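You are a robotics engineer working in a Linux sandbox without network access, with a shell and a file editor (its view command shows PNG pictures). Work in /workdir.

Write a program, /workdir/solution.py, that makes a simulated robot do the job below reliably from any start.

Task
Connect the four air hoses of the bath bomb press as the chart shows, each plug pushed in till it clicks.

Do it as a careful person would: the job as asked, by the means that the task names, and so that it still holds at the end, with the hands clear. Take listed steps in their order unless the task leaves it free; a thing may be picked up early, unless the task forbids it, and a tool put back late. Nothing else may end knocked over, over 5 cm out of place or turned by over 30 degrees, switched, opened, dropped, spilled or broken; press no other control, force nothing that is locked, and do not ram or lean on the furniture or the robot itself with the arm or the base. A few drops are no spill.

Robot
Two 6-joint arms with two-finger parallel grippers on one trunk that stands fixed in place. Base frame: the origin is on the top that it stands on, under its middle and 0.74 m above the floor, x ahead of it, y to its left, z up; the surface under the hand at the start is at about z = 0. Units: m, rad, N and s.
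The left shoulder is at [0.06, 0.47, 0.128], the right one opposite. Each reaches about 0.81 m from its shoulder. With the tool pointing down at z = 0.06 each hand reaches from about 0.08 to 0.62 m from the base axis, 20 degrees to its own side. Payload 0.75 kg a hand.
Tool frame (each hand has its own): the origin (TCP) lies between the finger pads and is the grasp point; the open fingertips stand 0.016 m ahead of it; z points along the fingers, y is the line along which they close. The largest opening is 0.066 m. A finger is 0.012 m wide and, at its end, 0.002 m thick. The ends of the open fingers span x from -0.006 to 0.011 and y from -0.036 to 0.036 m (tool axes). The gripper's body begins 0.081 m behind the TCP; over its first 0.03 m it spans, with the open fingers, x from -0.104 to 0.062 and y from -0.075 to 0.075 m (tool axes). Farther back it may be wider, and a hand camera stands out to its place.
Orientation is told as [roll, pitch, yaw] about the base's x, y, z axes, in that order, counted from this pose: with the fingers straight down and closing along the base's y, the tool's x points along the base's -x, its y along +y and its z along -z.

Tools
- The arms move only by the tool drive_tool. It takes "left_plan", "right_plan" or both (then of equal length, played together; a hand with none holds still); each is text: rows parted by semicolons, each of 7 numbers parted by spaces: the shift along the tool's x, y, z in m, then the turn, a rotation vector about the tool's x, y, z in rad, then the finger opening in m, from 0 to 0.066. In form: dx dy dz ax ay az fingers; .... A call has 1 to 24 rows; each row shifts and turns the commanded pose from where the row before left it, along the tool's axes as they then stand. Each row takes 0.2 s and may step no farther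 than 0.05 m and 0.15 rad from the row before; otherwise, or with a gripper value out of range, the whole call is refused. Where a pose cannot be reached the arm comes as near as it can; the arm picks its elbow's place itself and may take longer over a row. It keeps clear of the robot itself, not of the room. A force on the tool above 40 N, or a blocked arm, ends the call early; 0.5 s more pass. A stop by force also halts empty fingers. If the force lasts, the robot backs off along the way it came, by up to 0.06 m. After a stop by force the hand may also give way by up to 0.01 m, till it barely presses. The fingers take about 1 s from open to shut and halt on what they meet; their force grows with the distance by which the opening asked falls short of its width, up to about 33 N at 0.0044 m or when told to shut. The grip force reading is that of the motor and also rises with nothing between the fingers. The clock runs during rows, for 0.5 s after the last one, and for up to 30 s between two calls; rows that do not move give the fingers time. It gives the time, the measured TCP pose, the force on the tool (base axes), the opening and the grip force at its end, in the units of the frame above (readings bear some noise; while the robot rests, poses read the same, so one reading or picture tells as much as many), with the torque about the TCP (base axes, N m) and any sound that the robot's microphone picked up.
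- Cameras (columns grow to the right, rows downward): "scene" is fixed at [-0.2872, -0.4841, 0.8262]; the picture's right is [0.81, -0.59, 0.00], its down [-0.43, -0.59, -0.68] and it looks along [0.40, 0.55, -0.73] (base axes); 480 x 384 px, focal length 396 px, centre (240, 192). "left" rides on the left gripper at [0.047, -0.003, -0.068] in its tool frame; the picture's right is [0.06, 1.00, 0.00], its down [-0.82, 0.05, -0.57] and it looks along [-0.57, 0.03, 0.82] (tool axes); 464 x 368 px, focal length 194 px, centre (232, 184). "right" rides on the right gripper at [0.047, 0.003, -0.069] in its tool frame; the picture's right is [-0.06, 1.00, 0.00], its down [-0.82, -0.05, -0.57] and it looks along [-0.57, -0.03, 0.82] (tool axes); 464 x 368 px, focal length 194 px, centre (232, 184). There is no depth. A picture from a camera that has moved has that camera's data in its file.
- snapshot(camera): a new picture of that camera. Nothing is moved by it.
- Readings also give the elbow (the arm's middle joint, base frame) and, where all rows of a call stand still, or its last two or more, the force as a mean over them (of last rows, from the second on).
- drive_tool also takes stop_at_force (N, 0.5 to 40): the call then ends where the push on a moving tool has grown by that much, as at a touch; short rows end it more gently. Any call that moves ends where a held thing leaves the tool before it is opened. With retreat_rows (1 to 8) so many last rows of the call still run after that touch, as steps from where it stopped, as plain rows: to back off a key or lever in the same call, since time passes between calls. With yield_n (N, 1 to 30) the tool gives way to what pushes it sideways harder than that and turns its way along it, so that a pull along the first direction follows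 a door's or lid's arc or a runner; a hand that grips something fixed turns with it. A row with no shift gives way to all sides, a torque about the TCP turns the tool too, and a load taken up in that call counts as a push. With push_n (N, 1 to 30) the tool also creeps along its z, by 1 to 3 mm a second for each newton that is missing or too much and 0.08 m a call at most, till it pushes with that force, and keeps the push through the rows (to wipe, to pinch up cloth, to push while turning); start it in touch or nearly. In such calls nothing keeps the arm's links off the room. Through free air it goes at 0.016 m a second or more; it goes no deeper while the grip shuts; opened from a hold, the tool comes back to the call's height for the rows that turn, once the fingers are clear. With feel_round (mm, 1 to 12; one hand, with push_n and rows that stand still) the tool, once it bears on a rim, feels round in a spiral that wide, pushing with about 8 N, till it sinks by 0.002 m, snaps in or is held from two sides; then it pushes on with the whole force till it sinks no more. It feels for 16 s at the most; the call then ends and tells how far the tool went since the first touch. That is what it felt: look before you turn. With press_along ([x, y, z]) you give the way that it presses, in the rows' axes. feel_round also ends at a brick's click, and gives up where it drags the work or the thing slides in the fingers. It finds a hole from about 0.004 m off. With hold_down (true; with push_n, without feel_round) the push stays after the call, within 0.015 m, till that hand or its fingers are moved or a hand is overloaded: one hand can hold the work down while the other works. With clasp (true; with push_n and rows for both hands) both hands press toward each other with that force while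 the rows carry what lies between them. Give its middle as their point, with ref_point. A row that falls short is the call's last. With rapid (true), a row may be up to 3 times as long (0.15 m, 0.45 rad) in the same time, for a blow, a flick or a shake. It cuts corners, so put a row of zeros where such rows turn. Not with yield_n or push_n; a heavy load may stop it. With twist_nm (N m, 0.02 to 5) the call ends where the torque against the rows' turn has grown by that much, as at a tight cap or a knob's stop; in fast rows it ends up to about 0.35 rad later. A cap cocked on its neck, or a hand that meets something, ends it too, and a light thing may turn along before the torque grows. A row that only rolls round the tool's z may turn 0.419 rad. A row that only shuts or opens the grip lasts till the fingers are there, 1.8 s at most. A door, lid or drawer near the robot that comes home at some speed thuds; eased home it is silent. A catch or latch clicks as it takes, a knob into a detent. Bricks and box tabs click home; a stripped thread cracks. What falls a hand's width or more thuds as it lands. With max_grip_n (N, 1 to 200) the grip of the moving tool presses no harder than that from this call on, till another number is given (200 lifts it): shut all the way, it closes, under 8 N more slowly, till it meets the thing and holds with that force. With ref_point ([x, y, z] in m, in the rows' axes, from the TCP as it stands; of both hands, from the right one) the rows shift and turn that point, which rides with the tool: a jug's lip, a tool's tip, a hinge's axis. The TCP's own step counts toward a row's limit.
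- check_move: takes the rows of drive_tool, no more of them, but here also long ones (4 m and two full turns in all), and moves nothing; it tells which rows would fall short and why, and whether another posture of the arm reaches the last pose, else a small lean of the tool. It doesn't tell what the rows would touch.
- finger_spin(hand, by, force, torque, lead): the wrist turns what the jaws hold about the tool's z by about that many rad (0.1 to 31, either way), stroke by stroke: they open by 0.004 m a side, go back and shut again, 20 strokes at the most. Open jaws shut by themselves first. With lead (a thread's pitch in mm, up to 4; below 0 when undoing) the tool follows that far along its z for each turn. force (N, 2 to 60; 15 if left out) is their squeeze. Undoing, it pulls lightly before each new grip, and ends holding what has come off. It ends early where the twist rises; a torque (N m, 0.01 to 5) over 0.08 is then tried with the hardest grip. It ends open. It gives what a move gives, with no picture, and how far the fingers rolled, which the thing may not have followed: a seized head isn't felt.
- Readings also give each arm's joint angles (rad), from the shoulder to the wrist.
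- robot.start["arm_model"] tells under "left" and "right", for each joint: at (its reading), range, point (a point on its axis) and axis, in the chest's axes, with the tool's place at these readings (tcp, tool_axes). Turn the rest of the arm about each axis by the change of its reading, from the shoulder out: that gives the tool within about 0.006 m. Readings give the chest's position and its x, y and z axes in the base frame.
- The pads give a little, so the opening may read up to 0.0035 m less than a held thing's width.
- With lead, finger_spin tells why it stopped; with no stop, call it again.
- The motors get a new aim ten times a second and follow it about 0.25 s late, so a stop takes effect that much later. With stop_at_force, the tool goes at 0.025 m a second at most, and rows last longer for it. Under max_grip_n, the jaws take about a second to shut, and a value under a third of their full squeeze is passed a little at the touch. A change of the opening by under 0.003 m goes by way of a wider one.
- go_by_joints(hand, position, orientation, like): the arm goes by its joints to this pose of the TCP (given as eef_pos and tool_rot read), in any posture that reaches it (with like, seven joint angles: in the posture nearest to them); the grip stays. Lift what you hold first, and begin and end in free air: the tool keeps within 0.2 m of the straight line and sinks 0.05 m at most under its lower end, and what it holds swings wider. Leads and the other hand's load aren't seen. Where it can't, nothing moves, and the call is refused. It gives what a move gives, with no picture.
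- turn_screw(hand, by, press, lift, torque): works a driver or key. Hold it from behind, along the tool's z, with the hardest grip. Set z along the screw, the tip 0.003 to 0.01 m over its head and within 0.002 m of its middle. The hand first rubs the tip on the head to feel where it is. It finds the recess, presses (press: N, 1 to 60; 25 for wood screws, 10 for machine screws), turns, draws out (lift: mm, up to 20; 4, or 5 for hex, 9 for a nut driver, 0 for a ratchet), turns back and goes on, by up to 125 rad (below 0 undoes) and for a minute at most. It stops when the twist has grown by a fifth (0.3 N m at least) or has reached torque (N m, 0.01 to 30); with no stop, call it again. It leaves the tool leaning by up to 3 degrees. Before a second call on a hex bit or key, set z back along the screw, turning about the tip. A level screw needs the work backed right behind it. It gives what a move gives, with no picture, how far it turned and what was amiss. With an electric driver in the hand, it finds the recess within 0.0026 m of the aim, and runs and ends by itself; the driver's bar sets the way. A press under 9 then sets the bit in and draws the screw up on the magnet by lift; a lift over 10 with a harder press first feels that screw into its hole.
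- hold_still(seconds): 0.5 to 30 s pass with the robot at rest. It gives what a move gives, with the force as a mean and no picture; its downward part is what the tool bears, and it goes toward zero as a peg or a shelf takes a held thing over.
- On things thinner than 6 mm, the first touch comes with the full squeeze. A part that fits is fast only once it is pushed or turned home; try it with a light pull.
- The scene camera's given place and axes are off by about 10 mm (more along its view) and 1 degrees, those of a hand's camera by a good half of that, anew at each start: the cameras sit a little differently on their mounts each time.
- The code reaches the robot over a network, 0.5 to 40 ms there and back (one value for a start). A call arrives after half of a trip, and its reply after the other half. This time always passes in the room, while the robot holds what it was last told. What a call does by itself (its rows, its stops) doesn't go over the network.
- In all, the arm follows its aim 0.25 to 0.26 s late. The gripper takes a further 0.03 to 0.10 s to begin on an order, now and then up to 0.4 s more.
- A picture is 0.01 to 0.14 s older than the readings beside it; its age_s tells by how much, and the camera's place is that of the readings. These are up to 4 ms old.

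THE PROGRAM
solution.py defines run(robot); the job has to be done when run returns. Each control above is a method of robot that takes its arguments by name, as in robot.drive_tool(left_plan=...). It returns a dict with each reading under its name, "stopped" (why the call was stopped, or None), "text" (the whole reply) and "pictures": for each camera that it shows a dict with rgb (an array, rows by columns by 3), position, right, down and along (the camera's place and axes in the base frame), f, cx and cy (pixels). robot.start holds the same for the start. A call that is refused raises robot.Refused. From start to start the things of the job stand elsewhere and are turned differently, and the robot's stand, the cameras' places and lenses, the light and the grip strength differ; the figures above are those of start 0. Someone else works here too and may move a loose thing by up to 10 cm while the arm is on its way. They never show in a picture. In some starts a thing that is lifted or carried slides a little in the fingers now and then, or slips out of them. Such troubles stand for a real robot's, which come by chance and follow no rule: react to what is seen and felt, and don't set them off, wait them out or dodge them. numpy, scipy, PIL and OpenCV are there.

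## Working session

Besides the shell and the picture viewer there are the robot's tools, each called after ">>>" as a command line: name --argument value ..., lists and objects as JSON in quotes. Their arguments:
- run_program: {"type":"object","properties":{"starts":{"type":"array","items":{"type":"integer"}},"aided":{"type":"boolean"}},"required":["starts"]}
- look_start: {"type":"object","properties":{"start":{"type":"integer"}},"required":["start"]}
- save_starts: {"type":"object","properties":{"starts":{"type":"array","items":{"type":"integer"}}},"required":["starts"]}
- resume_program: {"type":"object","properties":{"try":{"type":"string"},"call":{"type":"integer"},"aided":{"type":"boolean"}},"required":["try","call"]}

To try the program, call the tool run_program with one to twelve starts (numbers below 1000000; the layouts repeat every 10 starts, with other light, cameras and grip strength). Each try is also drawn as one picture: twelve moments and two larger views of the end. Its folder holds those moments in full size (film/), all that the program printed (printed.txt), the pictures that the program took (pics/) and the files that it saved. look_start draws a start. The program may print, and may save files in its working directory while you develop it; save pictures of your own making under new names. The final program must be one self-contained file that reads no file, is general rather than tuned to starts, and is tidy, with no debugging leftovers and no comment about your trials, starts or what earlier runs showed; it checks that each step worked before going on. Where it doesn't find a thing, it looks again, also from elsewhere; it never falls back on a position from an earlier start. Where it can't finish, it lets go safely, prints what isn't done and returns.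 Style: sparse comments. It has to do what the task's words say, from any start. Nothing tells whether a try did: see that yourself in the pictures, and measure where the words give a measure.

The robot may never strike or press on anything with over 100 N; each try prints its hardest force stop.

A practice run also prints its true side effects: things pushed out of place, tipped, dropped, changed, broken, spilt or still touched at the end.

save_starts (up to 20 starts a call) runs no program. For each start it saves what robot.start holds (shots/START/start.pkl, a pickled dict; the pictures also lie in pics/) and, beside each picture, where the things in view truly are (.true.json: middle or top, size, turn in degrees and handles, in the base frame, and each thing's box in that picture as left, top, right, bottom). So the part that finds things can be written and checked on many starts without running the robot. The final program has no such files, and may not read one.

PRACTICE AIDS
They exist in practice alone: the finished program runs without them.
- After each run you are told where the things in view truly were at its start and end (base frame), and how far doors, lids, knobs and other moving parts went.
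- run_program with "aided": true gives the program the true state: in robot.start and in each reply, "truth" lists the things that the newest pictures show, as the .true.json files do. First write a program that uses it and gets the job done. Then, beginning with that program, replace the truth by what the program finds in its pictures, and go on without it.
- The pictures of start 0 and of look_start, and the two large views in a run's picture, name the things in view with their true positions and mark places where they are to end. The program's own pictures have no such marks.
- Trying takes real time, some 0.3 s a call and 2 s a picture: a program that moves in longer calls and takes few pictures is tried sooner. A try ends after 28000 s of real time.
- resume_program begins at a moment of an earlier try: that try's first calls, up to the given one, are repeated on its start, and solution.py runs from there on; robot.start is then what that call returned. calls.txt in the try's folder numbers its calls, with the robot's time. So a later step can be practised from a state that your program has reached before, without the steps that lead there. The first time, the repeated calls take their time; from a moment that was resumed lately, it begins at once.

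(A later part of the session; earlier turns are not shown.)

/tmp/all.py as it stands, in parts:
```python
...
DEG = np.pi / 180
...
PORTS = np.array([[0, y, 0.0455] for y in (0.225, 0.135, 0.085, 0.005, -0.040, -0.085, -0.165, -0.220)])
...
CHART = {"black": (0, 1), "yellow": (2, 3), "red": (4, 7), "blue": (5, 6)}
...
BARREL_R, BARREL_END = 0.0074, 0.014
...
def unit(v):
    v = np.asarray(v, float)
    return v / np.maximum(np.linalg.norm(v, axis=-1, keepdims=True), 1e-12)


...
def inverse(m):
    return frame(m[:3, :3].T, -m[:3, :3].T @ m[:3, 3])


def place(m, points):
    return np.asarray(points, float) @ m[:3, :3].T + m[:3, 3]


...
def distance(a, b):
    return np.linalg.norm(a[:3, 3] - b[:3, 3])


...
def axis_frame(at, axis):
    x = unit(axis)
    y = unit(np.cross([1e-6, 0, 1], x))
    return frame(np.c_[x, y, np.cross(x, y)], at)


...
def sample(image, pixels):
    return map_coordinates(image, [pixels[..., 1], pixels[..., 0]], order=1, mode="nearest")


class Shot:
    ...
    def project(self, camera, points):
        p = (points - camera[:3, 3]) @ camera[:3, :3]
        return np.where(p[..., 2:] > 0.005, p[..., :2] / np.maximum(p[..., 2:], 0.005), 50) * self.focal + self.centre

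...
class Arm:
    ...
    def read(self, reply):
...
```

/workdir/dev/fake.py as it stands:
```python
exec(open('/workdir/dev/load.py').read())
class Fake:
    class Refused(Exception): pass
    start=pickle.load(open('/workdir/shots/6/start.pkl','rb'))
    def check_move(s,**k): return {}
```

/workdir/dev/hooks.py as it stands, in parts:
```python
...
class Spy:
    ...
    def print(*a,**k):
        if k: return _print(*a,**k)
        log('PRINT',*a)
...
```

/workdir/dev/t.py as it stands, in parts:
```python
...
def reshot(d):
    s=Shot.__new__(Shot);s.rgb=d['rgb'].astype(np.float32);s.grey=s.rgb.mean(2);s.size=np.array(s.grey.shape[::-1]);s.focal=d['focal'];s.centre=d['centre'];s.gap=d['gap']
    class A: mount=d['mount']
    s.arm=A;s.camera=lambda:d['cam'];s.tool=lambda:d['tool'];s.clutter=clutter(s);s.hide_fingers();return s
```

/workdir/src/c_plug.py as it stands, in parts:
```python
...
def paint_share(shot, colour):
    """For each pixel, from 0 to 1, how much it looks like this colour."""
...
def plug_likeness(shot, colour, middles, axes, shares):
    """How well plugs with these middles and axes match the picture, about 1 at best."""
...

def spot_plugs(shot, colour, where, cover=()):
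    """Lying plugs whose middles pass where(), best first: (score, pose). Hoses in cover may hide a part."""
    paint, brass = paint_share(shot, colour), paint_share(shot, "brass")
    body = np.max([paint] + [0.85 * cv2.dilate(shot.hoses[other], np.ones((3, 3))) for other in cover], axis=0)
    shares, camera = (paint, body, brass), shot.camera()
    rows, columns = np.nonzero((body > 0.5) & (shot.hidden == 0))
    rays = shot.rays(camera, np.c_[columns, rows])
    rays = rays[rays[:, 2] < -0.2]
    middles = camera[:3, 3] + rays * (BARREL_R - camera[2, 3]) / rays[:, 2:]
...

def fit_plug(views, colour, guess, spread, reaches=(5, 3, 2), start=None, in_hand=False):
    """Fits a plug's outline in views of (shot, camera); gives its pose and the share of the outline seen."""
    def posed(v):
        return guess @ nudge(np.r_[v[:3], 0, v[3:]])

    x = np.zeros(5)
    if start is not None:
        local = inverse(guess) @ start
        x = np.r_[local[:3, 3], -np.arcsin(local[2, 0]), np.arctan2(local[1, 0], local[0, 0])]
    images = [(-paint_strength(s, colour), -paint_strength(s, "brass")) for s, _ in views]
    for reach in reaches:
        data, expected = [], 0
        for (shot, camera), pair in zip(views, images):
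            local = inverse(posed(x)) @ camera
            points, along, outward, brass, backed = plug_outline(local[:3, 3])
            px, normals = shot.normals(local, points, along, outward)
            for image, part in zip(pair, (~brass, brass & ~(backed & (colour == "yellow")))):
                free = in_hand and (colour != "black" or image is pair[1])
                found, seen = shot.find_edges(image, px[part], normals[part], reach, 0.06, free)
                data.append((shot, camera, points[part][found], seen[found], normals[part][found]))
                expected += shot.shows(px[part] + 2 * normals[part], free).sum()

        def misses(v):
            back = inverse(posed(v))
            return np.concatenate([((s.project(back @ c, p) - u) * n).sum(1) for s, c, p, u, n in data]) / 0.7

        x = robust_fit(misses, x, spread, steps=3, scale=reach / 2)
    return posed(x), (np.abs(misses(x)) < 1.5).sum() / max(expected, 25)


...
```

```bash
cd /workdir && cat dev/cover.py; echo ------; cat dev/cover2.py; echo ------; cat dev/hooks.py; echo -----; cat dev/t.py | head -40
```

```text
exec(open('/workdir/dev/t.py').read())
np.set_printoptions(precision=0)
def spots(d,c,cover):
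    s=reshot(d);back=inverse(d['P'])
    def where(m):
        l=place(back,m);return (l[:,0]<-.05)
    return [('%.2f'%sc,(p[:2,3]*1e3).round().tolist(),round(np.arctan2(p[1,0],p[0,0])/DEG)) for sc,p in spot_plugs(s,c,where,[o for o in CHART if o!=c] if cover else ())][:2]
SH=pickle.load(open('/workdir/runs/030_start120566/shots.pkl','rb'))
for k in list(range(175,186))+list(range(191,202)): print(k,spots(SH[k],'red',0),spots(SH[k],'red',1))
for r in sorted(glob.glob('/workdir/runs/030_*')+glob.glob('/workdir/runs/028_*')):
    if '120566' in r: continue
    SH=pickle.load(open(r+'/shots.pkl','rb'))
    o=[]
    for d in SH[-8::2]:
        for c in CHART:
            a,b=spots(d,c,0),spots(d,c,1)
            if b and float(b[0][0])>.5: o.append((c,a[0][0] if a else None,b[0][0]))
    print(r[-10:],o)
------
exec(open('/workdir/dev/t.py').read())
SH=pickle.load(open('/workdir/runs/030_start120566/shots.pkl','rb'))
ims=[]
for k in (178,187,193,196):
    s=reshot(SH[k]);c=s.project(s.camera(),np.array([[.239,-.034,.009]]))[0].round().astype(int)
    cut=lambda a:cv2.resize((np.clip(a if a.ndim==3 else np.dstack([a]*3),0,1)*255).astype(np.uint8)[max(c[1]-25,0):c[1]+25,max(c[0]-40,0):c[0]+40],(320,200),interpolation=cv2.INTER_NEAREST)
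    ims.append(np.hstack([cut(s.rgb[...,::-1]*.85),cut(paint_share(s,'red')),cut(paint_share(s,'brass')),cut(s.hoses['yellow'])]))
cv2.imwrite('/workdir/dev/a.png',np.vstack(ims))
------

import pickle,traceback,time
LOGF=open('log.txt','w'); SH=[]; DATA=[]; G={'truth':[],'t':0,'n':0}
np.set_printoptions(precision=1,suppress=True,linewidth=200)
def log(*a): print('%d'%G['n'],*a,file=LOGF,flush=True)
def e6(a,b): return difference(a,b)*[1e3,1e3,1e3,57.3,57.3,57.3]
def pp(p): return None if p is None else '(%.1f %.1f %.1f y%.0f p%.1f)'%(*p[:3,3]*1e3,np.arctan2(p[1,0],p[0,0])/DEG,np.arcsin(p[2,0])/DEG)
def ph(p): return None if p is None else '(x%.1f y%.1f z%.1f tilt%.1f yaw%.1f)'%(*p[:3,3]*1e3,np.arcsin(p[2,0])/DEG,np.arcsin(p[1,0])/DEG)
def tr(c): return [(*[int(round(v*1e3)) for v in t['centre']],int((t['yaw']+270)%360-180),t['tilt']) for t in G['truth'] if t['name']==c+' hose plug']
class Spy:
    def __init__(s,r): s.r=r;s.start=r.start;s.Refused=r.Refused
    def __getattr__(s,n):
        def f(**k):
            r=getattr(s.r,n)(**k);G['n']+=1
            if n=='snapshot' and 'truth' in r: G['truth']=r['truth']
            if k.get('stop_at_force'): log('    guarded %.0f'%k['stop_at_force'],r['t'],[r[h+'_contact_force'] for h in HANDS if h+'_plan' in k])
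            if r.get('heard'): log('HEARD',r['heard'])
            if r.get('stopped'): log('STOPPED',r['stopped'])
            for h in HANDS:
                if r.get(h+' hand would fall short'): log('  short',h,r[h+' hand would fall short'][-130:])
            return r
        return f
def wrap(cls,name,after=None,before=None):
    f=getattr(cls,name) if cls else globals()[name]
    def g(*a,**k):
        if before: before(*a,**k)
        r=f(*a,**k)
        if after: after(r,*a,**k)
        return r
    setattr(cls,name,g) if cls else globals().__setitem__(name,g)
def kept(s,arm):
    J=G['job'];SH.append(dict(tag='%d %s'%(G['n'],traceback.extract_stack()[-3].name[:9]),rgb=s.rgb.astype(np.float16),q=s.q,hand=arm.hand,cam=s.camera(),tool=s.tool(),mount=arm.mount,gap=s.gap,P=J.press,focal=s.focal,centre=s.centre,truth=G['truth'],colour=G.get('colour'),seated=set(J.seated)));s.rec=SH[-1];s.idx=len(SH)-1
wrap(Arm,'look',kept)
def fitted(r,views,colour,guess,*a,in_hand=False,**k):
    s=views[-1][0];s.rec['plug']=s.tool()@r[0] if in_hand else r[0];s.rec['guess']=guess;s.rec['in_hand']=in_hand
    if k.get('start') is None or not in_hand: log('  fit #%d'%s.idx,ph(r[0])+' from '+ph(guess)+' '+pp(s.rec['plug']) if in_hand else pp(r[0]),'%.2f'%r[1],tr(colour))
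wrap(None,'fit_plug',fitted)
wrap(Job,'__init__',lambda r,s,*a:G.update(job=s))
wrap(Job,'survey',lambda r,s,*a:log('press',pp(s.press),[a.offsets[:6]/DEG for a in s.arms],[a.offsets[6:9]*1e3 for a in s.arms],{c:['%.2f'%x+pp(p) for x,p,_ in v] for c,v in s.lying.items()}))
wrap(Job,'find',lambda r,s,c:log('find #%d'%(len(SH)-1),c,['%.2f'%x+pp(p) for x,p,_ in r],tr(c)),lambda s,c:G.update(colour=c))
wrap(Job,'choose',lambda r,s,*a:log('choose',r and (r[0].arm.hand,pp(r[0].item),r[0].skew,r[1])))
wrap(Job,'pick',lambda r,s,c,t:log('pick',ph(r),t.arm.gap,t.arm.force),lambda s,c,t:log('take',t.arm.hand,pp(t.item),t.skew,t.tilt,'hose' if t.by_hose else 'plug','%.1f'%t.cost))
def roomed(r,shot,*a):
    if traceback.extract_stack()[-3].name.startswith('pick'): log('  room %.2f'%r[0],r[1][:2,3]*1e3,'%.1f'%(r[2]*1e3))
wrap(None,'finger_room',roomed)
wrap(Job,'set_down',lambda r,s,arm,p:log('set down',pp(p@frame(np.diag([-1,1,-1]))),arm.gap))
wrap(Job,'check_port',lambda r,s,c,k:log('checked',k,k in s.seated),lambda s,c,k:G.update(colour=c))
wrap(Job,'travel',None,lambda s,a,g,h=.1:h>.1 and log('ABOVE high',h))
wrap(Job,'draw_into_sight',None,lambda *a:log('DRAW INTO SIGHT'))
wrap(Job,'lay_aside',None,lambda *a:log('LAY ASIDE'))
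wrap(Job,'draw_out',lambda r,*a:log('drawn',r),lambda *a:log('DRAW OUT'))
wrap(Job,'pinned',lambda r,s,c,p,ps:log('  pinned',r,len(ps),pp(p.pose)))
wrap(Job,'tipped_clear',lambda r,s,a,p,h:log('  held',ph(h),'LEANT %.0f'%(np.linalg.norm(difference(r,h)[3:])/DEG) if np.abs(r-h).max()>1e-4 else ''))
def settled(r,shot,paint,guess,aside):
    if aside>.004: log('  hose #%d %.2f'%(shot.idx,r[0]),pp(r[1]))
wrap(None,'settle_on_hose',settled)
wrap(Job,'see_port',lambda r,s,*a:log('  port',None if r is None else r*1e3))
wrap(Job,'insert',lambda r,s,*a:log('insert',r))
def pushing(s,arm,mouth): G['mouth']=mouth;log('  at mouth',e6(arm.tool(),mouth))
wrap(Job,'push_home',lambda r,*a:log('  pushed',r),pushing)
wrap(Arm,'bear',lambda r,s,m,f:log('    bear',e6(s.tool(),G.get('mouth',s.tool())),s.force))
wrap(Arm,'send',lambda r,s,aims,**k:DATA.append((s.hand,traceback.extract_stack()[-3].name,s.aim.copy(),s.q.copy(),s.force)))
wrap(Arm,'creep',lambda r,s,p,*a:log('    creep',e6(s.tool(),p),s.force))
_print=print
_run=run
def run(robot):
    global print
    def print(*a,**k):
        if k: return _print(*a,**k)
        log('PRINT',*a)
    t0=time.process_time()
    try: _run(Spy(robot))
    except Exception: log(traceback.format_exc());_print('CRASH')
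    finally:
        pickle.dump(SH,open('shots.pkl','wb'));pickle.dump(DATA,open('data.pkl','wb'));_print('seated',len(G['job'].seated),'cpu %.0f'%(time.process_time()-t0))
-----
exec(open('/workdir/dev/fake.py').read())
def reshot(d):
    s=Shot.__new__(Shot);s.rgb=d['rgb'].astype(np.float32);s.grey=s.rgb.mean(2);s.size=np.array(s.grey.shape[::-1]);s.focal=d['focal'];s.centre=d['centre'];s.gap=d['gap']
    class A: mount=d['mount']
    s.arm=A;s.camera=lambda:d['cam'];s.tool=lambda:d['tool'];s.clutter=clutter(s);s.hide_fingers();return s
```

```bash
cd /workdir && cat runs/030_start120566/printed.txt; grep -v "creep\|bear\|guarded\|fit #\|  port\|  held\|at mouth\|room\|  short" runs/030_start120566/log.txt | cut -c1-210 | tail -120
```

```text
seated 7 cpu 65
321 take left (254.5 -4.2 3.0 y79 p-0.0) 0 0 hose 3.2
323   hose #71 1.00 (250.1 -3.3 3.0 y86 p0.0)
326   hose #72 1.00 (250.1 -3.3 3.0 y90 p0.0)
334 pick (x-1.5 y1.3 z14.2 tilt0.4 yaw-0.0) 0.0029 [ 0.   2.4 14.6]
335 STOPPED stopped in row 10 (left hand): the force on the tool passed its limit at 40 N (the readings are from after the stop); the commanded pose is now the measured one
335 PRINT red stuck: stopped in row 10 (left hand): the force on the tool passed its limit at 40 N (the readings are from after the stop); the commanded pose is now the measured one
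341 find #73 red ['0.85(274.5 22.5 7.4 y82 p0.0)'] []
344   pinned None 22 (274.5 22.5 7.4 y82 p0.0)
344 choose None
344 LAY ASIDE
352 take left (274.5 22.5 7.4 y82 p0.0) -15 5 plug 7.3
363 pick (x3.9 y0.0 z11.3 tilt13.3 yaw0.0) 0.0137 [ 2.2 -3.7  6.1]
364 STOPPED stopped in row 5 (left hand): the force on the tool changed by as much as was asked; the commanded pose now lies on the row's line, as far along as the tool got
364 PRINT red stuck: stopped in row 5 (left hand): the force on the tool changed by as much as was asked; the commanded pose now lies on the row's line, as far along as the tool got
378 find #82 red ['0.77(279.0 34.5 7.4 y75 p0.0)'] []
381   pinned 0 0 (279.0 34.5 7.4 y75 p0.0)
384 choose ('right', '(279.0 34.5 7.4 y75 p0.0)', -20, 7)
384 take right (279.0 34.5 7.4 y75 p0.0) -20 32 plug 3.6
386 pick None 0.0299 [0.4 0.6 3.4]
425 find #95 red ['0.67(283.5 39.0 7.4 y75 p0.0)'] []
425   pinned None 22 (283.5 39.0 7.4 y75 p0.0)
425 choose None
425 LAY ASIDE
433 take left (251.8 -27.5 3.0 y59 p-0.0) 0 0 hose 2.8
435   hose #97 1.00 (245.4 -23.6 3.0 y63 p-0.0)
438   hose #98 1.00 (246.1 -24.0 3.0 y67 p-0.0)
447 pick (x4.3 y-1.6 z14.1 tilt0.4 yaw0.4) 0.0018 [0.  5.  5.3]
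448 HEARD pop
448 PRINT red stuck: the arm fell short
455 find #99 blue ['1.00(99.0 -256.5 7.4 y165 p0.0)', '0.98(90.0 -297.0 7.4 y165 p0.0)'] []
461   pinned None 17 (99.0 -256.5 7.4 y165 p0.0)
461   pinned None 17 (90.0 -297.0 7.4 y165 p0.0)
463 choose ('right', '(99.0 -256.5 7.4 y165 p0.0)', -10, 6)
463 take right (99.0 -256.5 7.4 y165 p0.0) -10 32 plug 5.3
472 pick (x3.2 y0.0 z13.6 tilt30.2 yaw0.0) 0.0137 [-1.5  1.8  4. ]
487 HEARD snap
490   pushed True
490 insert True
490 PRINT blue plug clicked into ram UP
495 find #106 blue ['1.00(81.0 -301.5 7.4 y-135 p0.0)'] []
495   pinned None 19 (81.0 -301.5 7.4 y-135 p0.0)
497 choose ('right', '(81.0 -301.5 7.4 y-135 p0.0)', -10, 5)
497 take right (81.0 -301.5 7.4 y-135 p0.0) -10 25 plug 6.1
506 pick (x6.4 y0.0 z12.2 tilt23.0 yaw0.0) 0.0137 [0.7 4.5 2.1]
524 HEARD snap
527   pushed True
527 insert True
527 PRINT blue plug clicked into valve B
533 checked 0 True
536 checked 1 True
539 checked 2 True
542 checked 3 True
545 checked 4 False
548 checked 5 True
552 checked 6 True
555 checked 7 False
594 find #129 red ['0.74(217.5 -3.0 7.4 y60 p0.0)'] []
597   pinned 7 22 (217.5 -3.0 7.4 y60 p0.0)
597 DRAW OUT
599 take right (127.6 -195.5 3.0 y56 p-0.0) 0 0 hose 0.0
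601   hose #131 0.89 (125.8 -194.2 3.0 y52 p-0.0)
603   hose #132 0.92 (126.3 -194.7 3.0 y52 p-0.0)
609 pick (x6.9 y0.4 z14.0 tilt0.2 yaw-0.0) 0.0022 [-3.9  1.3  8.2]
610 STOPPED stopped in row 10 (right hand): the force on the tool changed by as much as was asked; the commanded pose now lies on the row's line, as far along as the tool got
610 PRINT red stuck: stopped in row 10 (right hand): the force on the tool changed by as much as was asked; the commanded pose now lies on the row's line, as far along as the tool got
652 find #143 red ['0.89(217.5 -142.5 7.4 y68 p0.0)'] []
655   pinned None 19 (217.5 -142.5 7.4 y68 p0.0)
657 choose ('right', '(217.5 -142.5 7.4 y68 p0.0)', -20, 7)
657 take right (217.5 -142.5 7.4 y68 p0.0) -20 32 plug 3.0
659 pick None 0.0299 [-0.1  0.5  3.6]
694 find #156 red ['0.89(217.5 -142.5 7.4 y68 p0.0)'] []
698   pinned None 19 (217.5 -142.5 7.4 y68 p0.0)
700 choose ('right', '(217.5 -142.5 7.4 y68 p0.0)', -30, 7)
700 take right (217.5 -142.5 7.4 y68 p0.0) -30 32 plug 4.0
702 pick None 0.0299 [0.5 0.7 3.7]
737 find #169 red ['0.88(217.5 -142.5 7.4 y68 p0.0)'] []
741   pinned None 19 (217.5 -142.5 7.4 y68 p0.0)
743 choose ('right', '(217.5 -142.5 7.4 y68 p0.0)', 30, 7)
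743 take right (217.5 -142.5 7.4 y68 p0.0) 30 32 plug 6.6
752 pick (x4.7 y0.0 z12.8 tilt31.9 yaw-0.0) 0.0137 [1.  0.4 2.8]
766 HEARD snap
769   pushed True
769 insert True
769 PRINT red plug clicked into ram DOWN
810 find #185 red [] []
810 DRAW INTO SIGHT
819 DRAW OUT
821 take right (187.6 -221.7 3.0 y-116 p0.0) 180 0 hose 0.0
823   hose #189 0.98 (183.5 -219.7 3.0 y-116 p0.0)
825   hose #190 0.99 (184.2 -220.0 3.0 y-116 p0.0)
832 pick (x3.6 y-0.3 z13.8 tilt0.1 yaw0.1) 0.0014 [-4.8  1.   9.8]
834 set down (227.7 -111.2 16.6 y64 p0.0) 0.0014
836 drawn True
870 find #201 red [] []
870 DRAW INTO SIGHT
880 DRAW OUT
880 drawn False
880 PRINT red stuck: no loose plug was seen
884 checked 0 True
887 checked 1 True
890 checked 2 True
893 checked 3 True
896 checked 4 False
899 checked 5 True
903 checked 6 True
906 checked 7 True
946 find #223 red [] []
946 DRAW INTO SIGHT
956 DRAW OUT
956 drawn False
956 PRINT red stuck: no loose plug was seen
960 checked 0 True
963 checked 1 True
966 checked 2 True
969 checked 3 True
972 checked 4 False
975 checked 5 True
979 checked 6 True
982 checked 7 True
983 PRINT Not done: red plug in valve A
```

```bash
cd /workdir && ls runs/030_start120566 runs/030_start120566/film; cat dev/pickshots.py; python3 dev/pickshots.py 030_start120566:175:180 030_start120566:186:189 030_start120566:191:197
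```

```text
runs/030_start120566:
calls.txt
data.pkl
film
film.png
log.txt
pics
printed.txt
shots.pkl
solution.py

runs/030_start120566/film:
00_0s.png
01_37s.png
02_89s.png
03_134s.png
04_188s.png
05_265s.png
06_369s.png
07_513s.png
08_723s.png
09_848s.png
10_991s.png
11_1158s.png
exec(open('/workdir/dev/show.py').read().split("if __name__")[0])
ims=[]
for a in sys.argv[1:]:
    run,lo,hi=a.split(':')
    D=pickle.load(open(f'/workdir/runs/{run}/shots.pkl','rb'))
    for i,d in enumerate(D):
        if int(lo)<=int(d['tag'].split()[0])<=int(hi): ims.append(draw(dict(d,tag=f"{run[-2:]} #{i} {d['tag']}",P=None),1,(0,0,464,368)))
print(len(ims));mont(ims[:16],'/workdir/dev/a.png',4)
4
```

View /workdir/dev/a.png

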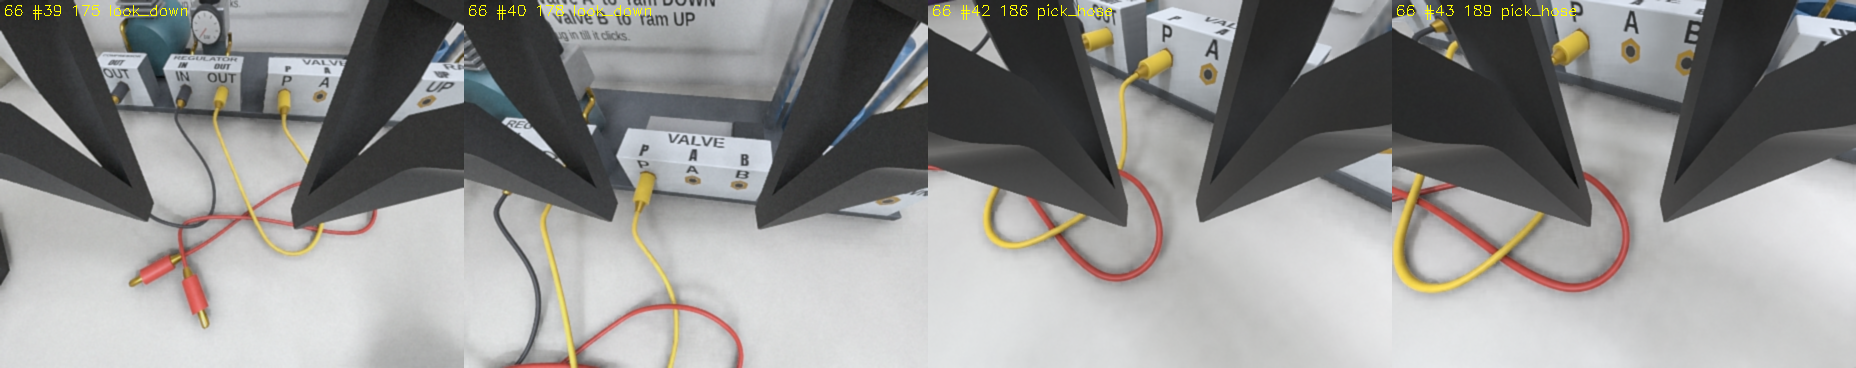

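```bash
cd /workdir && python3 dev/pickshots.py 030_start120566:775:790 030_start120566:811:826 030_start120566:838:846 030_start120566:871:880
```

```text
16
```

View /workdir/dev/a.png

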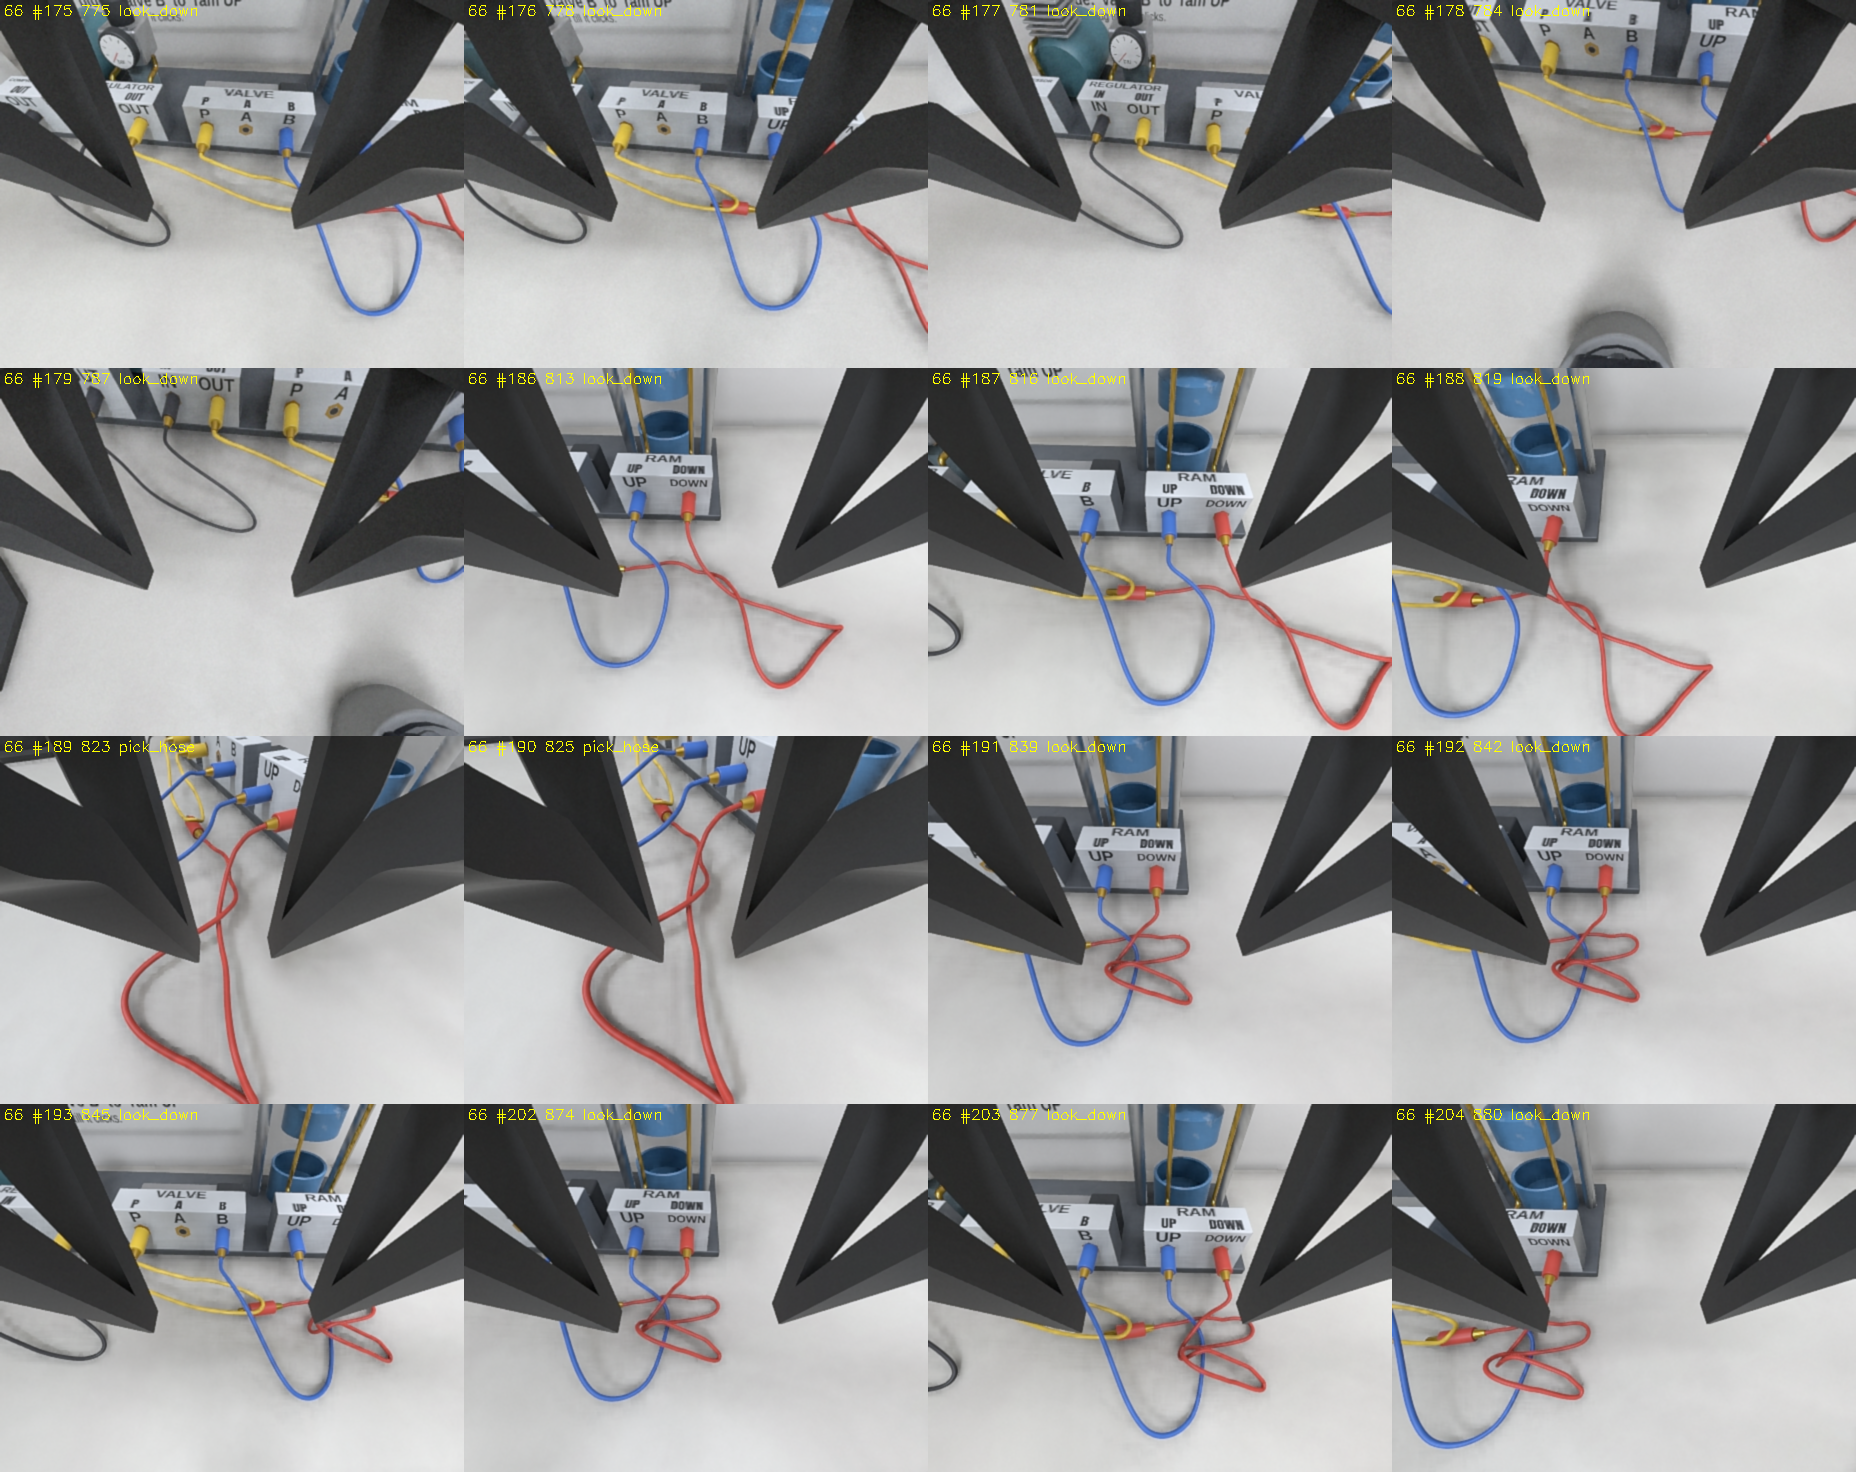

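```bash
cd /workdir && cp src_v6/c_plug.py src/c_plug.py && python3 - <<'E'
import re
p='src/c_plug.py';s=open(p).read()
old=s[s.index('def spot_plugs'):s.index('def fit_plug')]
new='''def spot_plugs(shot, colour, where, bridge=0):
    """Lying plugs whose middles pass where(), best first: (score, pose); a hose bridge px wide may cross them."""
    paint, brass, camera = paint_share(shot, colour), paint_share(shot, "brass"), shot.camera()
    closed = cv2.morphologyEx(paint, cv2.MORPH_CLOSE, cv2.getStructuringElement(cv2.MORPH_ELLIPSE, (bridge + 1,) * 2))
    shares = np.maximum(paint, np.minimum(closed, shot.clutter)), brass
    rows, columns = np.nonzero((shares[0] > 0.5) & (shot.hidden == 0))
    rays = shot.rays(camera, np.c_[columns, rows])
    rays = rays[rays[:, 2] < -0.2]
    middles = camera[:3, 3] + rays * (BARREL_R - camera[2, 3]) / rays[:, 2:]
    middles = np.unique(np.round(middles[:, :2] / 0.0015), axis=0) * 0.0015
    middles = np.c_[middles, np.full(len(middles), BARREL_R)]
    middles = middles[where(middles) & (np.linalg.norm(middles - camera[:3, 3], axis=1) < 0.4)]
    ring = np.array([[np.cos(a), np.sin(a), 0] for a in np.arange(8) * np.pi / 4])
    solid = sample(shares[0], shot.project(camera, middles[:, None] + 0.0045 * ring)).mean(1) > 0.8
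    near_brass = sample(brass, shot.project(camera, middles[:, None] + 0.02 * unit(
        np.vstack([ring + k * np.roll(ring, 1, axis=0) for k in (0, 0.35, 1, 2.9)])))).max(1, initial=0) > 0.4
    middles = middles[solid & near_brass]
    axes = np.array([[np.cos(a), np.sin(a), 0] for a in np.arange(0, 360, 7.5) * DEG])
    if not len(middles):
        return []
    scores = np.array([plug_likeness(shot, colour, middles, np.tile(a, (len(middles), 1)), shares) for a in axes])
    found = []
    while scores.max() > 0.4:
        a, m = np.unravel_index(scores.argmax(), scores.shape)
        found.append((scores[a, m], axis_frame(middles[m], axes[a])))
        local = place(inverse(found[-1][1]), middles)
        scores[:, (np.abs(local[:, 0]) < 0.026) & (np.abs(local[:, 1]) < 0.012)] = 0
    return found


'''
open(p,'w').write(s.replace(old,new))
E
bash dev/mk.sh
cat > dev/cover.py <<'E'
exec(open('/workdir/dev/t.py').read())
np.set_printoptions(precision=0)
def spots(d,c,cover):
    s=reshot(d);back=inverse(d['P'])
    def where(m):
        l=place(back,m);return (l[:,0]<-.05)
    return [('%.2f'%sc,(p[:2,3]*1e3).round().tolist(),round(np.arctan2(p[1,0],p[0,0])/DEG)) for sc,p in spot_plugs(s,c,where,cover)][:2]
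SH=pickle.load(open('/workdir/runs/030_start120566/shots.pkl','rb'))
for k in list(range(175,189))+list(range(191,205)): print(k,spots(SH[k],'red',0),spots(SH[k],'red',8),spots(SH[k],'red',12))
for r in sorted(glob.glob('/workdir/runs/030_*')+glob.glob('/workdir/runs/028_*')):
    if '120566' in r: continue
    SH=pickle.load(open(r+'/shots.pkl','rb'))
    o=[]
    for d in SH[-8::2]:
        for c in CHART:
            a,b=spots(d,c,0),spots(d,c,10)
            if b and float(b[0][0])>.4: o.append((c,a[0][0] if a else None,b[0][0]))
    print(r[-10:],o)
E
python3 dev/cover.py
```

```text
175 [] [] []
176 [] [('0.57', [244.0, -42.0], 90)] [('0.57', [244.0, -42.0], 90)]
177 [] [('0.57', [243.0, -42.0], 90)] [('0.64', [243.0, -40.0], 90)]
178 [('0.50', [242.0, -44.0], 90)] [('0.72', [243.0, -38.0], 90)] [('0.72', [243.0, -38.0], 90)]
179 [] [] []
180 [] [] []
181 [] [] []
182 [] [] []
183 [] [] []
184 [] [] []
185 [] [] []
186 [] [] []
187 [('0.57', [240.0, -40.0], 98)] [('0.97', [244.0, -39.0], 82)] [('0.99', [244.0, -39.0], 82)]
188 [('0.84', [243.0, -38.0], 90)] [('1.00', [243.0, -38.0], 90)] [('1.00', [243.0, -38.0], 90)]
191 [] [] []
192 [] [] []
193 [] [('0.78', [240.0, -39.0], 98)] [('0.78', [240.0, -39.0], 98)]
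194 [] [] []
195 [] [] []
196 [('0.45', [240.0, -44.0], 98)] [('0.85', [242.0, -39.0], 98)] [('0.84', [242.0, -39.0], 98)]
197 [] [] []
198 [] [('0.47', [240.0, -40.0], 98)] [('0.49', [240.0, -40.0], 98)]
199 [] [] []
200 [] [] []
201 [] [] []
202 [] [] []
203 [('0.71', [239.0, -40.0], 98)] [('1.00', [242.0, -39.0], 98)] [('1.00', [242.0, -39.0], 98)]
204 [('0.92', [240.0, -38.0], 98)] [('1.00', [240.0, -36.0], 98)] [('1.00', [240.0, -36.0], 98)]
8_start120 []
8_start121 []
8_start122 []
8_start123 []
8_start124 []
8_start125 []
8_start126 []
8_start127 []
8_start128 []
8_start129 []
_start2839 []
start33384 []
_start4475 []
_start5170 []
_start6657 []
start70412 []
_start8231 [('yellow', '0.44', '0.44'), ('yellow', '0.48', '0.48')]
0_start913 []
start91748 []
```

```bash
cd /workdir && cat > dev/cover3.py <<'E'
exec(open('/workdir/dev/t.py').read())
from multiprocessing import Pool
def one(r):
    SH=pickle.load(open(r+'/shots.pkl','rb'));out=[];n=0
    for k,d in enumerate(SH):
        t=d['tag'].split()[1]
        if d['P'] is None or t not in('look_down','pick_plug') or not d['colour']: continue
        c=d['colour']
        s=reshot(d);back=inverse(d['P']);eye=d['cam'][:3,3]
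        seated=[place(d['P'],PORTS[j]-[BARREL_END,0,0]) for j in CHART[c] if j in d['seated']]
        def where(m):
            l=place(back,m);g=(l[:,0]<-.004)|(abs(l[:,1])>.265)
            for sp in seated: g&=np.linalg.norm(np.cross(unit(m-eye),sp-eye),axis=1)>.014
            return g
        A=spot_plugs(s,c,where,0);B=spot_plugs(s,c,where,10);n+=len(A)
        for sb,pb in B:
            m=[(sa,pa) for sa,pa in A if distance(pa,pb)<.004 and pa[:3,0]@pb[:3,0]>.95]
            if not m and sb>.5 or m and abs(m[0][0]-sb)>.1: out.append((r.split('/')[-1],k,t,c,'B %.2f'%sb,pp(pb),[('%.2f'%sa,pp(pa)) for sa,pa in A if distance(pa,pb)<.03]))
        for sa,pa in A:
            if sa>.5 and not [1 for sb,pb in B if distance(pa,pb)<.004 and pa[:3,0]@pb[:3,0]>.95]: out.append((r.split('/')[-1],k,t,c,'lost %.2f'%sa,pp(pa)))
    return n,out
def pp(p): return '(%.0f %.0f y%.0f)'%(*p[:2,3]*1e3,np.arctan2(p[1,0],p[0,0])/DEG)
R=[r for r in sorted(glob.glob('/workdir/runs/030_*')+glob.glob('/workdir/runs/028_*')+glob.glob('/workdir/runs/029_*')) if '120566' not in r]
with Pool(4) as P: res=P.map(one,R)
print(sum(n for n,_ in res))
for n,o in res:
    for x in o: print(*x)
E
nproc; time python3 dev/cover3.py
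```

```text
2
1801
028_start120 15 look_down black B 0.59 (129 -99 y75) []
028_start120 19 look_down black B 0.52 (129 -99 y75) []
028_start120 24 look_down black B 0.74 (75 50 y-135) [('0.74', '(72 51 y45)')]
028_start120 24 look_down black lost 0.74 (72 51 y45)
028_start120 25 look_down black B 0.72 (75 50 y-135) [('0.75', '(72 50 y52)')]
028_start120 25 look_down black lost 0.75 (72 50 y52)
028_start120 29 look_down black B 0.55 (417 290 y-150) []
028_start120 54 look_down yellow B 0.88 (170 -26 y68) [('0.76', '(176 -15 y-128)'), ('0.54', '(164 -39 y68)')]
028_start120 54 look_down yellow lost 0.76 (176 -15 y-128)
028_start120 54 look_down yellow lost 0.54 (164 -39 y68)
028_start120 55 look_down yellow B 0.88 (170 -27 y68) [('0.77', '(176 -15 y-128)'), ('0.54', '(164 -39 y68)')]
028_start120 55 look_down yellow B 0.56 (183 -3 y52) [('0.94', '(194 -3 y82)'), ('0.77', '(176 -15 y-128)')]
028_start120 55 look_down yellow lost 0.77 (176 -15 y-128)
028_start120 55 look_down yellow lost 0.54 (164 -39 y68)
028_start120 56 look_down yellow B 0.84 (170 -26 y68) [('0.75', '(176 -15 y-128)'), ('0.56', '(164 -39 y-112)')]
028_start120 56 look_down yellow B 0.56 (183 -28 y90) [('0.93', '(194 -5 y82)'), ('0.75', '(176 -15 y-128)'), ('0.56', '(164 -39 y-112)')]
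028_start120 56 look_down yellow lost 0.75 (176 -15 y-128)
028_start120 56 look_down yellow lost 0.56 (164 -39 y-112)
028_start120 58 look_down yellow B 0.83 (192 -5 y82) [('0.84', '(194 -0 y75)')]
028_start120 58 look_down yellow lost 0.84 (194 -0 y75)
028_start120 63 look_down yellow B 0.85 (166 -28 y60) [('0.83', '(176 -18 y-135)'), ('0.43', '(160 -40 y52)')]
028_start120 63 look_down yellow B 0.58 (182 -27 y38) [('0.88', '(196 -3 y75)'), ('0.83', '(176 -18 y-135)'), ('0.43', '(160 -40 y52)')]
028_start120 63 look_down yellow lost 0.83 (176 -18 y-135)
028_start120 64 look_down yellow B 0.88 (166 -28 y60) [('0.82', '(176 -18 y-135)')]
028_start120 64 look_down yellow lost 0.82 (176 -18 y-135)
028_start120 65 look_down yellow B 0.66 (183 -26 y82) [('0.84', '(198 0 y75)'), ('0.80', '(168 -27 y60)')]
028_start120 69 look_down yellow B 0.99 (130 -143 y68) [('0.77', '(130 -143 y68)')]
028_start120 72 look_down yellow B 0.77 (218 -208 y98) [('0.87', '(237 -192 y105)'), ('0.77', '(219 -218 y98)')]
028_start120 72 look_down yellow lost 0.77 (219 -218 y98)
028_start120 108 look_down black B 0.57 (258 99 y-135) []
028_start120 108 look_down black B 0.50 (424 285 y-158) []
028_start120 109 look_down yellow B 0.61 (255 105 y-142) [('0.61', '(248 98 y-165)')]
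028_start120 109 look_down yellow lost 0.61 (248 98 y-165)
028_start123 20 pick_plug black B 0.89 (160 219 y90) [('0.89', '(158 222 y90)')]
028_start123 20 pick_plug black lost 0.89 (158 222 y90)
028_start123 29 pick_plug yellow lost 0.55 (166 69 y-83)
028_start123 31 look_down yellow B 0.86 (158 123 y105) [('0.96', '(158 123 y105)')]
028_start123 32 look_down yellow B 0.86 (158 123 y105) [('0.98', '(158 123 y105)')]
028_start123 37 pick_plug yellow B 0.61 (287 352 y-60) [('0.61', '(292 336 y52)')]
028_start123 37 pick_plug yellow B 0.57 (300 354 y60) [('0.61', '(292 336 y52)')]
028_start123 37 pick_plug yellow lost 0.61 (292 336 y52)
028_start123 46 look_down red B 0.85 (171 -45 y112) [('0.97', '(171 -45 y105)')]
028_start125 74 look_down black B 0.57 (454 242 y-158) []
028_start126 15 look_down black B 0.52 (162 -14 y60) []
028_start126 65 pick_plug red B 0.87 (232 -51 y105) [('0.90', '(236 -46 y105)'), ('0.85', '(224 -78 y105)')]
028_start126 65 pick_plug red lost 0.90 (236 -46 y105)
028_start126 86 look_down black B 0.54 (500 348 y-158) []
028_start129 19 look_down black B 0.99 (146 182 y75) [('0.99', '(147 186 y75)')]
028_start129 19 look_down black lost 0.99 (147 186 y75)
029_start130 16 look_down black B 0.58 (129 -102 y75) []
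029_start130 17 look_down black B 0.57 (423 288 y23) []
029_start130 24 look_down black B 0.53 (174 0 y-30) []
029_start130 25 look_down black B 0.52 (176 -3 y23) []
029_start130 26 look_down black B 0.66 (408 284 y-150) []
029_start130 34 pick_plug black B 0.56 (106 250 y-150) []
029_start130 40 look_down yellow B 0.84 (153 6 y75) [('0.83', '(150 -3 y82)')]
029_start130 40 look_down yellow lost 0.83 (150 -3 y82)
029_start130 41 look_down yellow B 0.99 (153 3 y82) [('0.86', '(153 0 y82)')]
029_start130 44 pick_plug yellow B 0.97 (152 5 y82) [('0.91', '(152 -2 y75)')]
029_start130 44 pick_plug yellow lost 0.91 (152 -2 y75)
029_start130 45 pick_plug yellow B 0.90 (152 5 y82) [('0.85', '(153 -3 y75)')]
029_start130 45 pick_plug yellow lost 0.85 (153 -3 y75)
029_start138 75 look_down yellow B 0.56 (292 134 y165) [('0.45', '(292 135 y165)')]
029_start140 17 pick_plug black B 0.51 (99 22 y-165) [('0.69', '(116 44 y90)')]
029_start148 76 look_down black B 0.56 (460 318 y-158) []
029_start150 17 pick_plug black B 0.66 (116 45 y90) [('0.77', '(116 44 y90)'), ('0.52', '(94 28 y180)')]
029_start150 20 look_down black B 0.63 (410 292 y30) []
029_start150 20 look_down black B 0.60 (386 280 y-150) []
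029_start150 41 look_down red B 0.96 (108 5 y90) [('0.49', '(110 2 y90)')]
029_start150 42 look_down red B 1.00 (108 5 y90) [('0.83', '(108 5 y90)')]
029_start150 48 pick_plug red lost 0.51 (98 -15 y82)
029_start150 56 pick_plug red lost 0.51 (96 -20 y82)
030_start2839 31 look_down yellow B 0.86 (222 84 y-173) [('0.89', '(206 78 y30)'), ('0.55', '(218 70 y52)')]
030_start2839 31 look_down yellow B 0.60 (196 75 y30) [('0.89', '(206 78 y30)'), ('0.55', '(218 70 y52)')]
030_start2839 31 look_down yellow lost 0.89 (206 78 y30)
030_start2839 69 look_down yellow B 0.66 (282 98 y-112) [('0.56', '(280 102 y-112)')]
030_start2839 69 look_down yellow lost 0.56 (280 102 y-112)
030_start33384 15 look_down black B 0.54 (195 -45 y-90) []
030_start4475 61 look_down blue B 0.86 (150 -98 y-105) [('0.70', '(150 -99 y-105)')]
030_start4475 62 look_down blue B 0.94 (150 -98 y-105) [('0.79', '(150 -98 y-105)')]
030_start4475 64 look_down blue B 0.94 (150 -98 y-105) []
030_start5170 14 look_down black B 0.53 (129 -93 y75) []
030_start5170 22 look_down black B 0.73 (72 45 y30) [('0.75', '(70 40 y23)')]
030_start5170 22 look_down black B 0.68 (420 288 y23) []
030_start5170 22 look_down black lost 0.75 (70 40 y23)
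030_start5170 24 look_down black B 0.59 (410 282 y-150) []
030_start5170 35 look_down yellow B 0.83 (192 -12 y75) [('0.48', '(195 -10 y75)')]
030_start5170 60 look_down red B 0.65 (213 92 y180) [('0.55', '(206 110 y-67)')]
030_start5170 85 look_down black B 0.55 (414 278 y-158) []
030_start5170 87 look_down yellow B 0.61 (222 3 y-83) [('0.58', '(224 -8 y75)')]
030_start5170 87 look_down yellow lost 0.58 (224 -8 y75)
030_start8231 35 look_down yellow B 0.85 (144 39 y98) [('0.90', '(159 54 y105)'), ('0.90', '(144 44 y98)')]
030_start8231 35 look_down yellow lost 0.90 (144 44 y98)
030_start8231 40 look_down yellow B 0.93 (173 54 y105) [('0.99', '(170 57 y105)'), ('0.96', '(200 51 y135)')]
030_start8231 40 look_down yellow lost 0.99 (170 57 y105)
030_start91748 16 pick_plug black B 0.53 (171 152 y60) [('0.92', '(147 164 y90)'), ('0.43', '(164 153 y-135)')]
030_start91748 25 look_down yellow B 0.82 (240 188 y68) [('0.69', '(240 188 y68)')]
030_start91748 45 look_down red B 0.99 (106 54 y90) [('0.85', '(106 56 y90)')]
real	2m47.810s
user	5m25.954s
sys	0m2.993s
```

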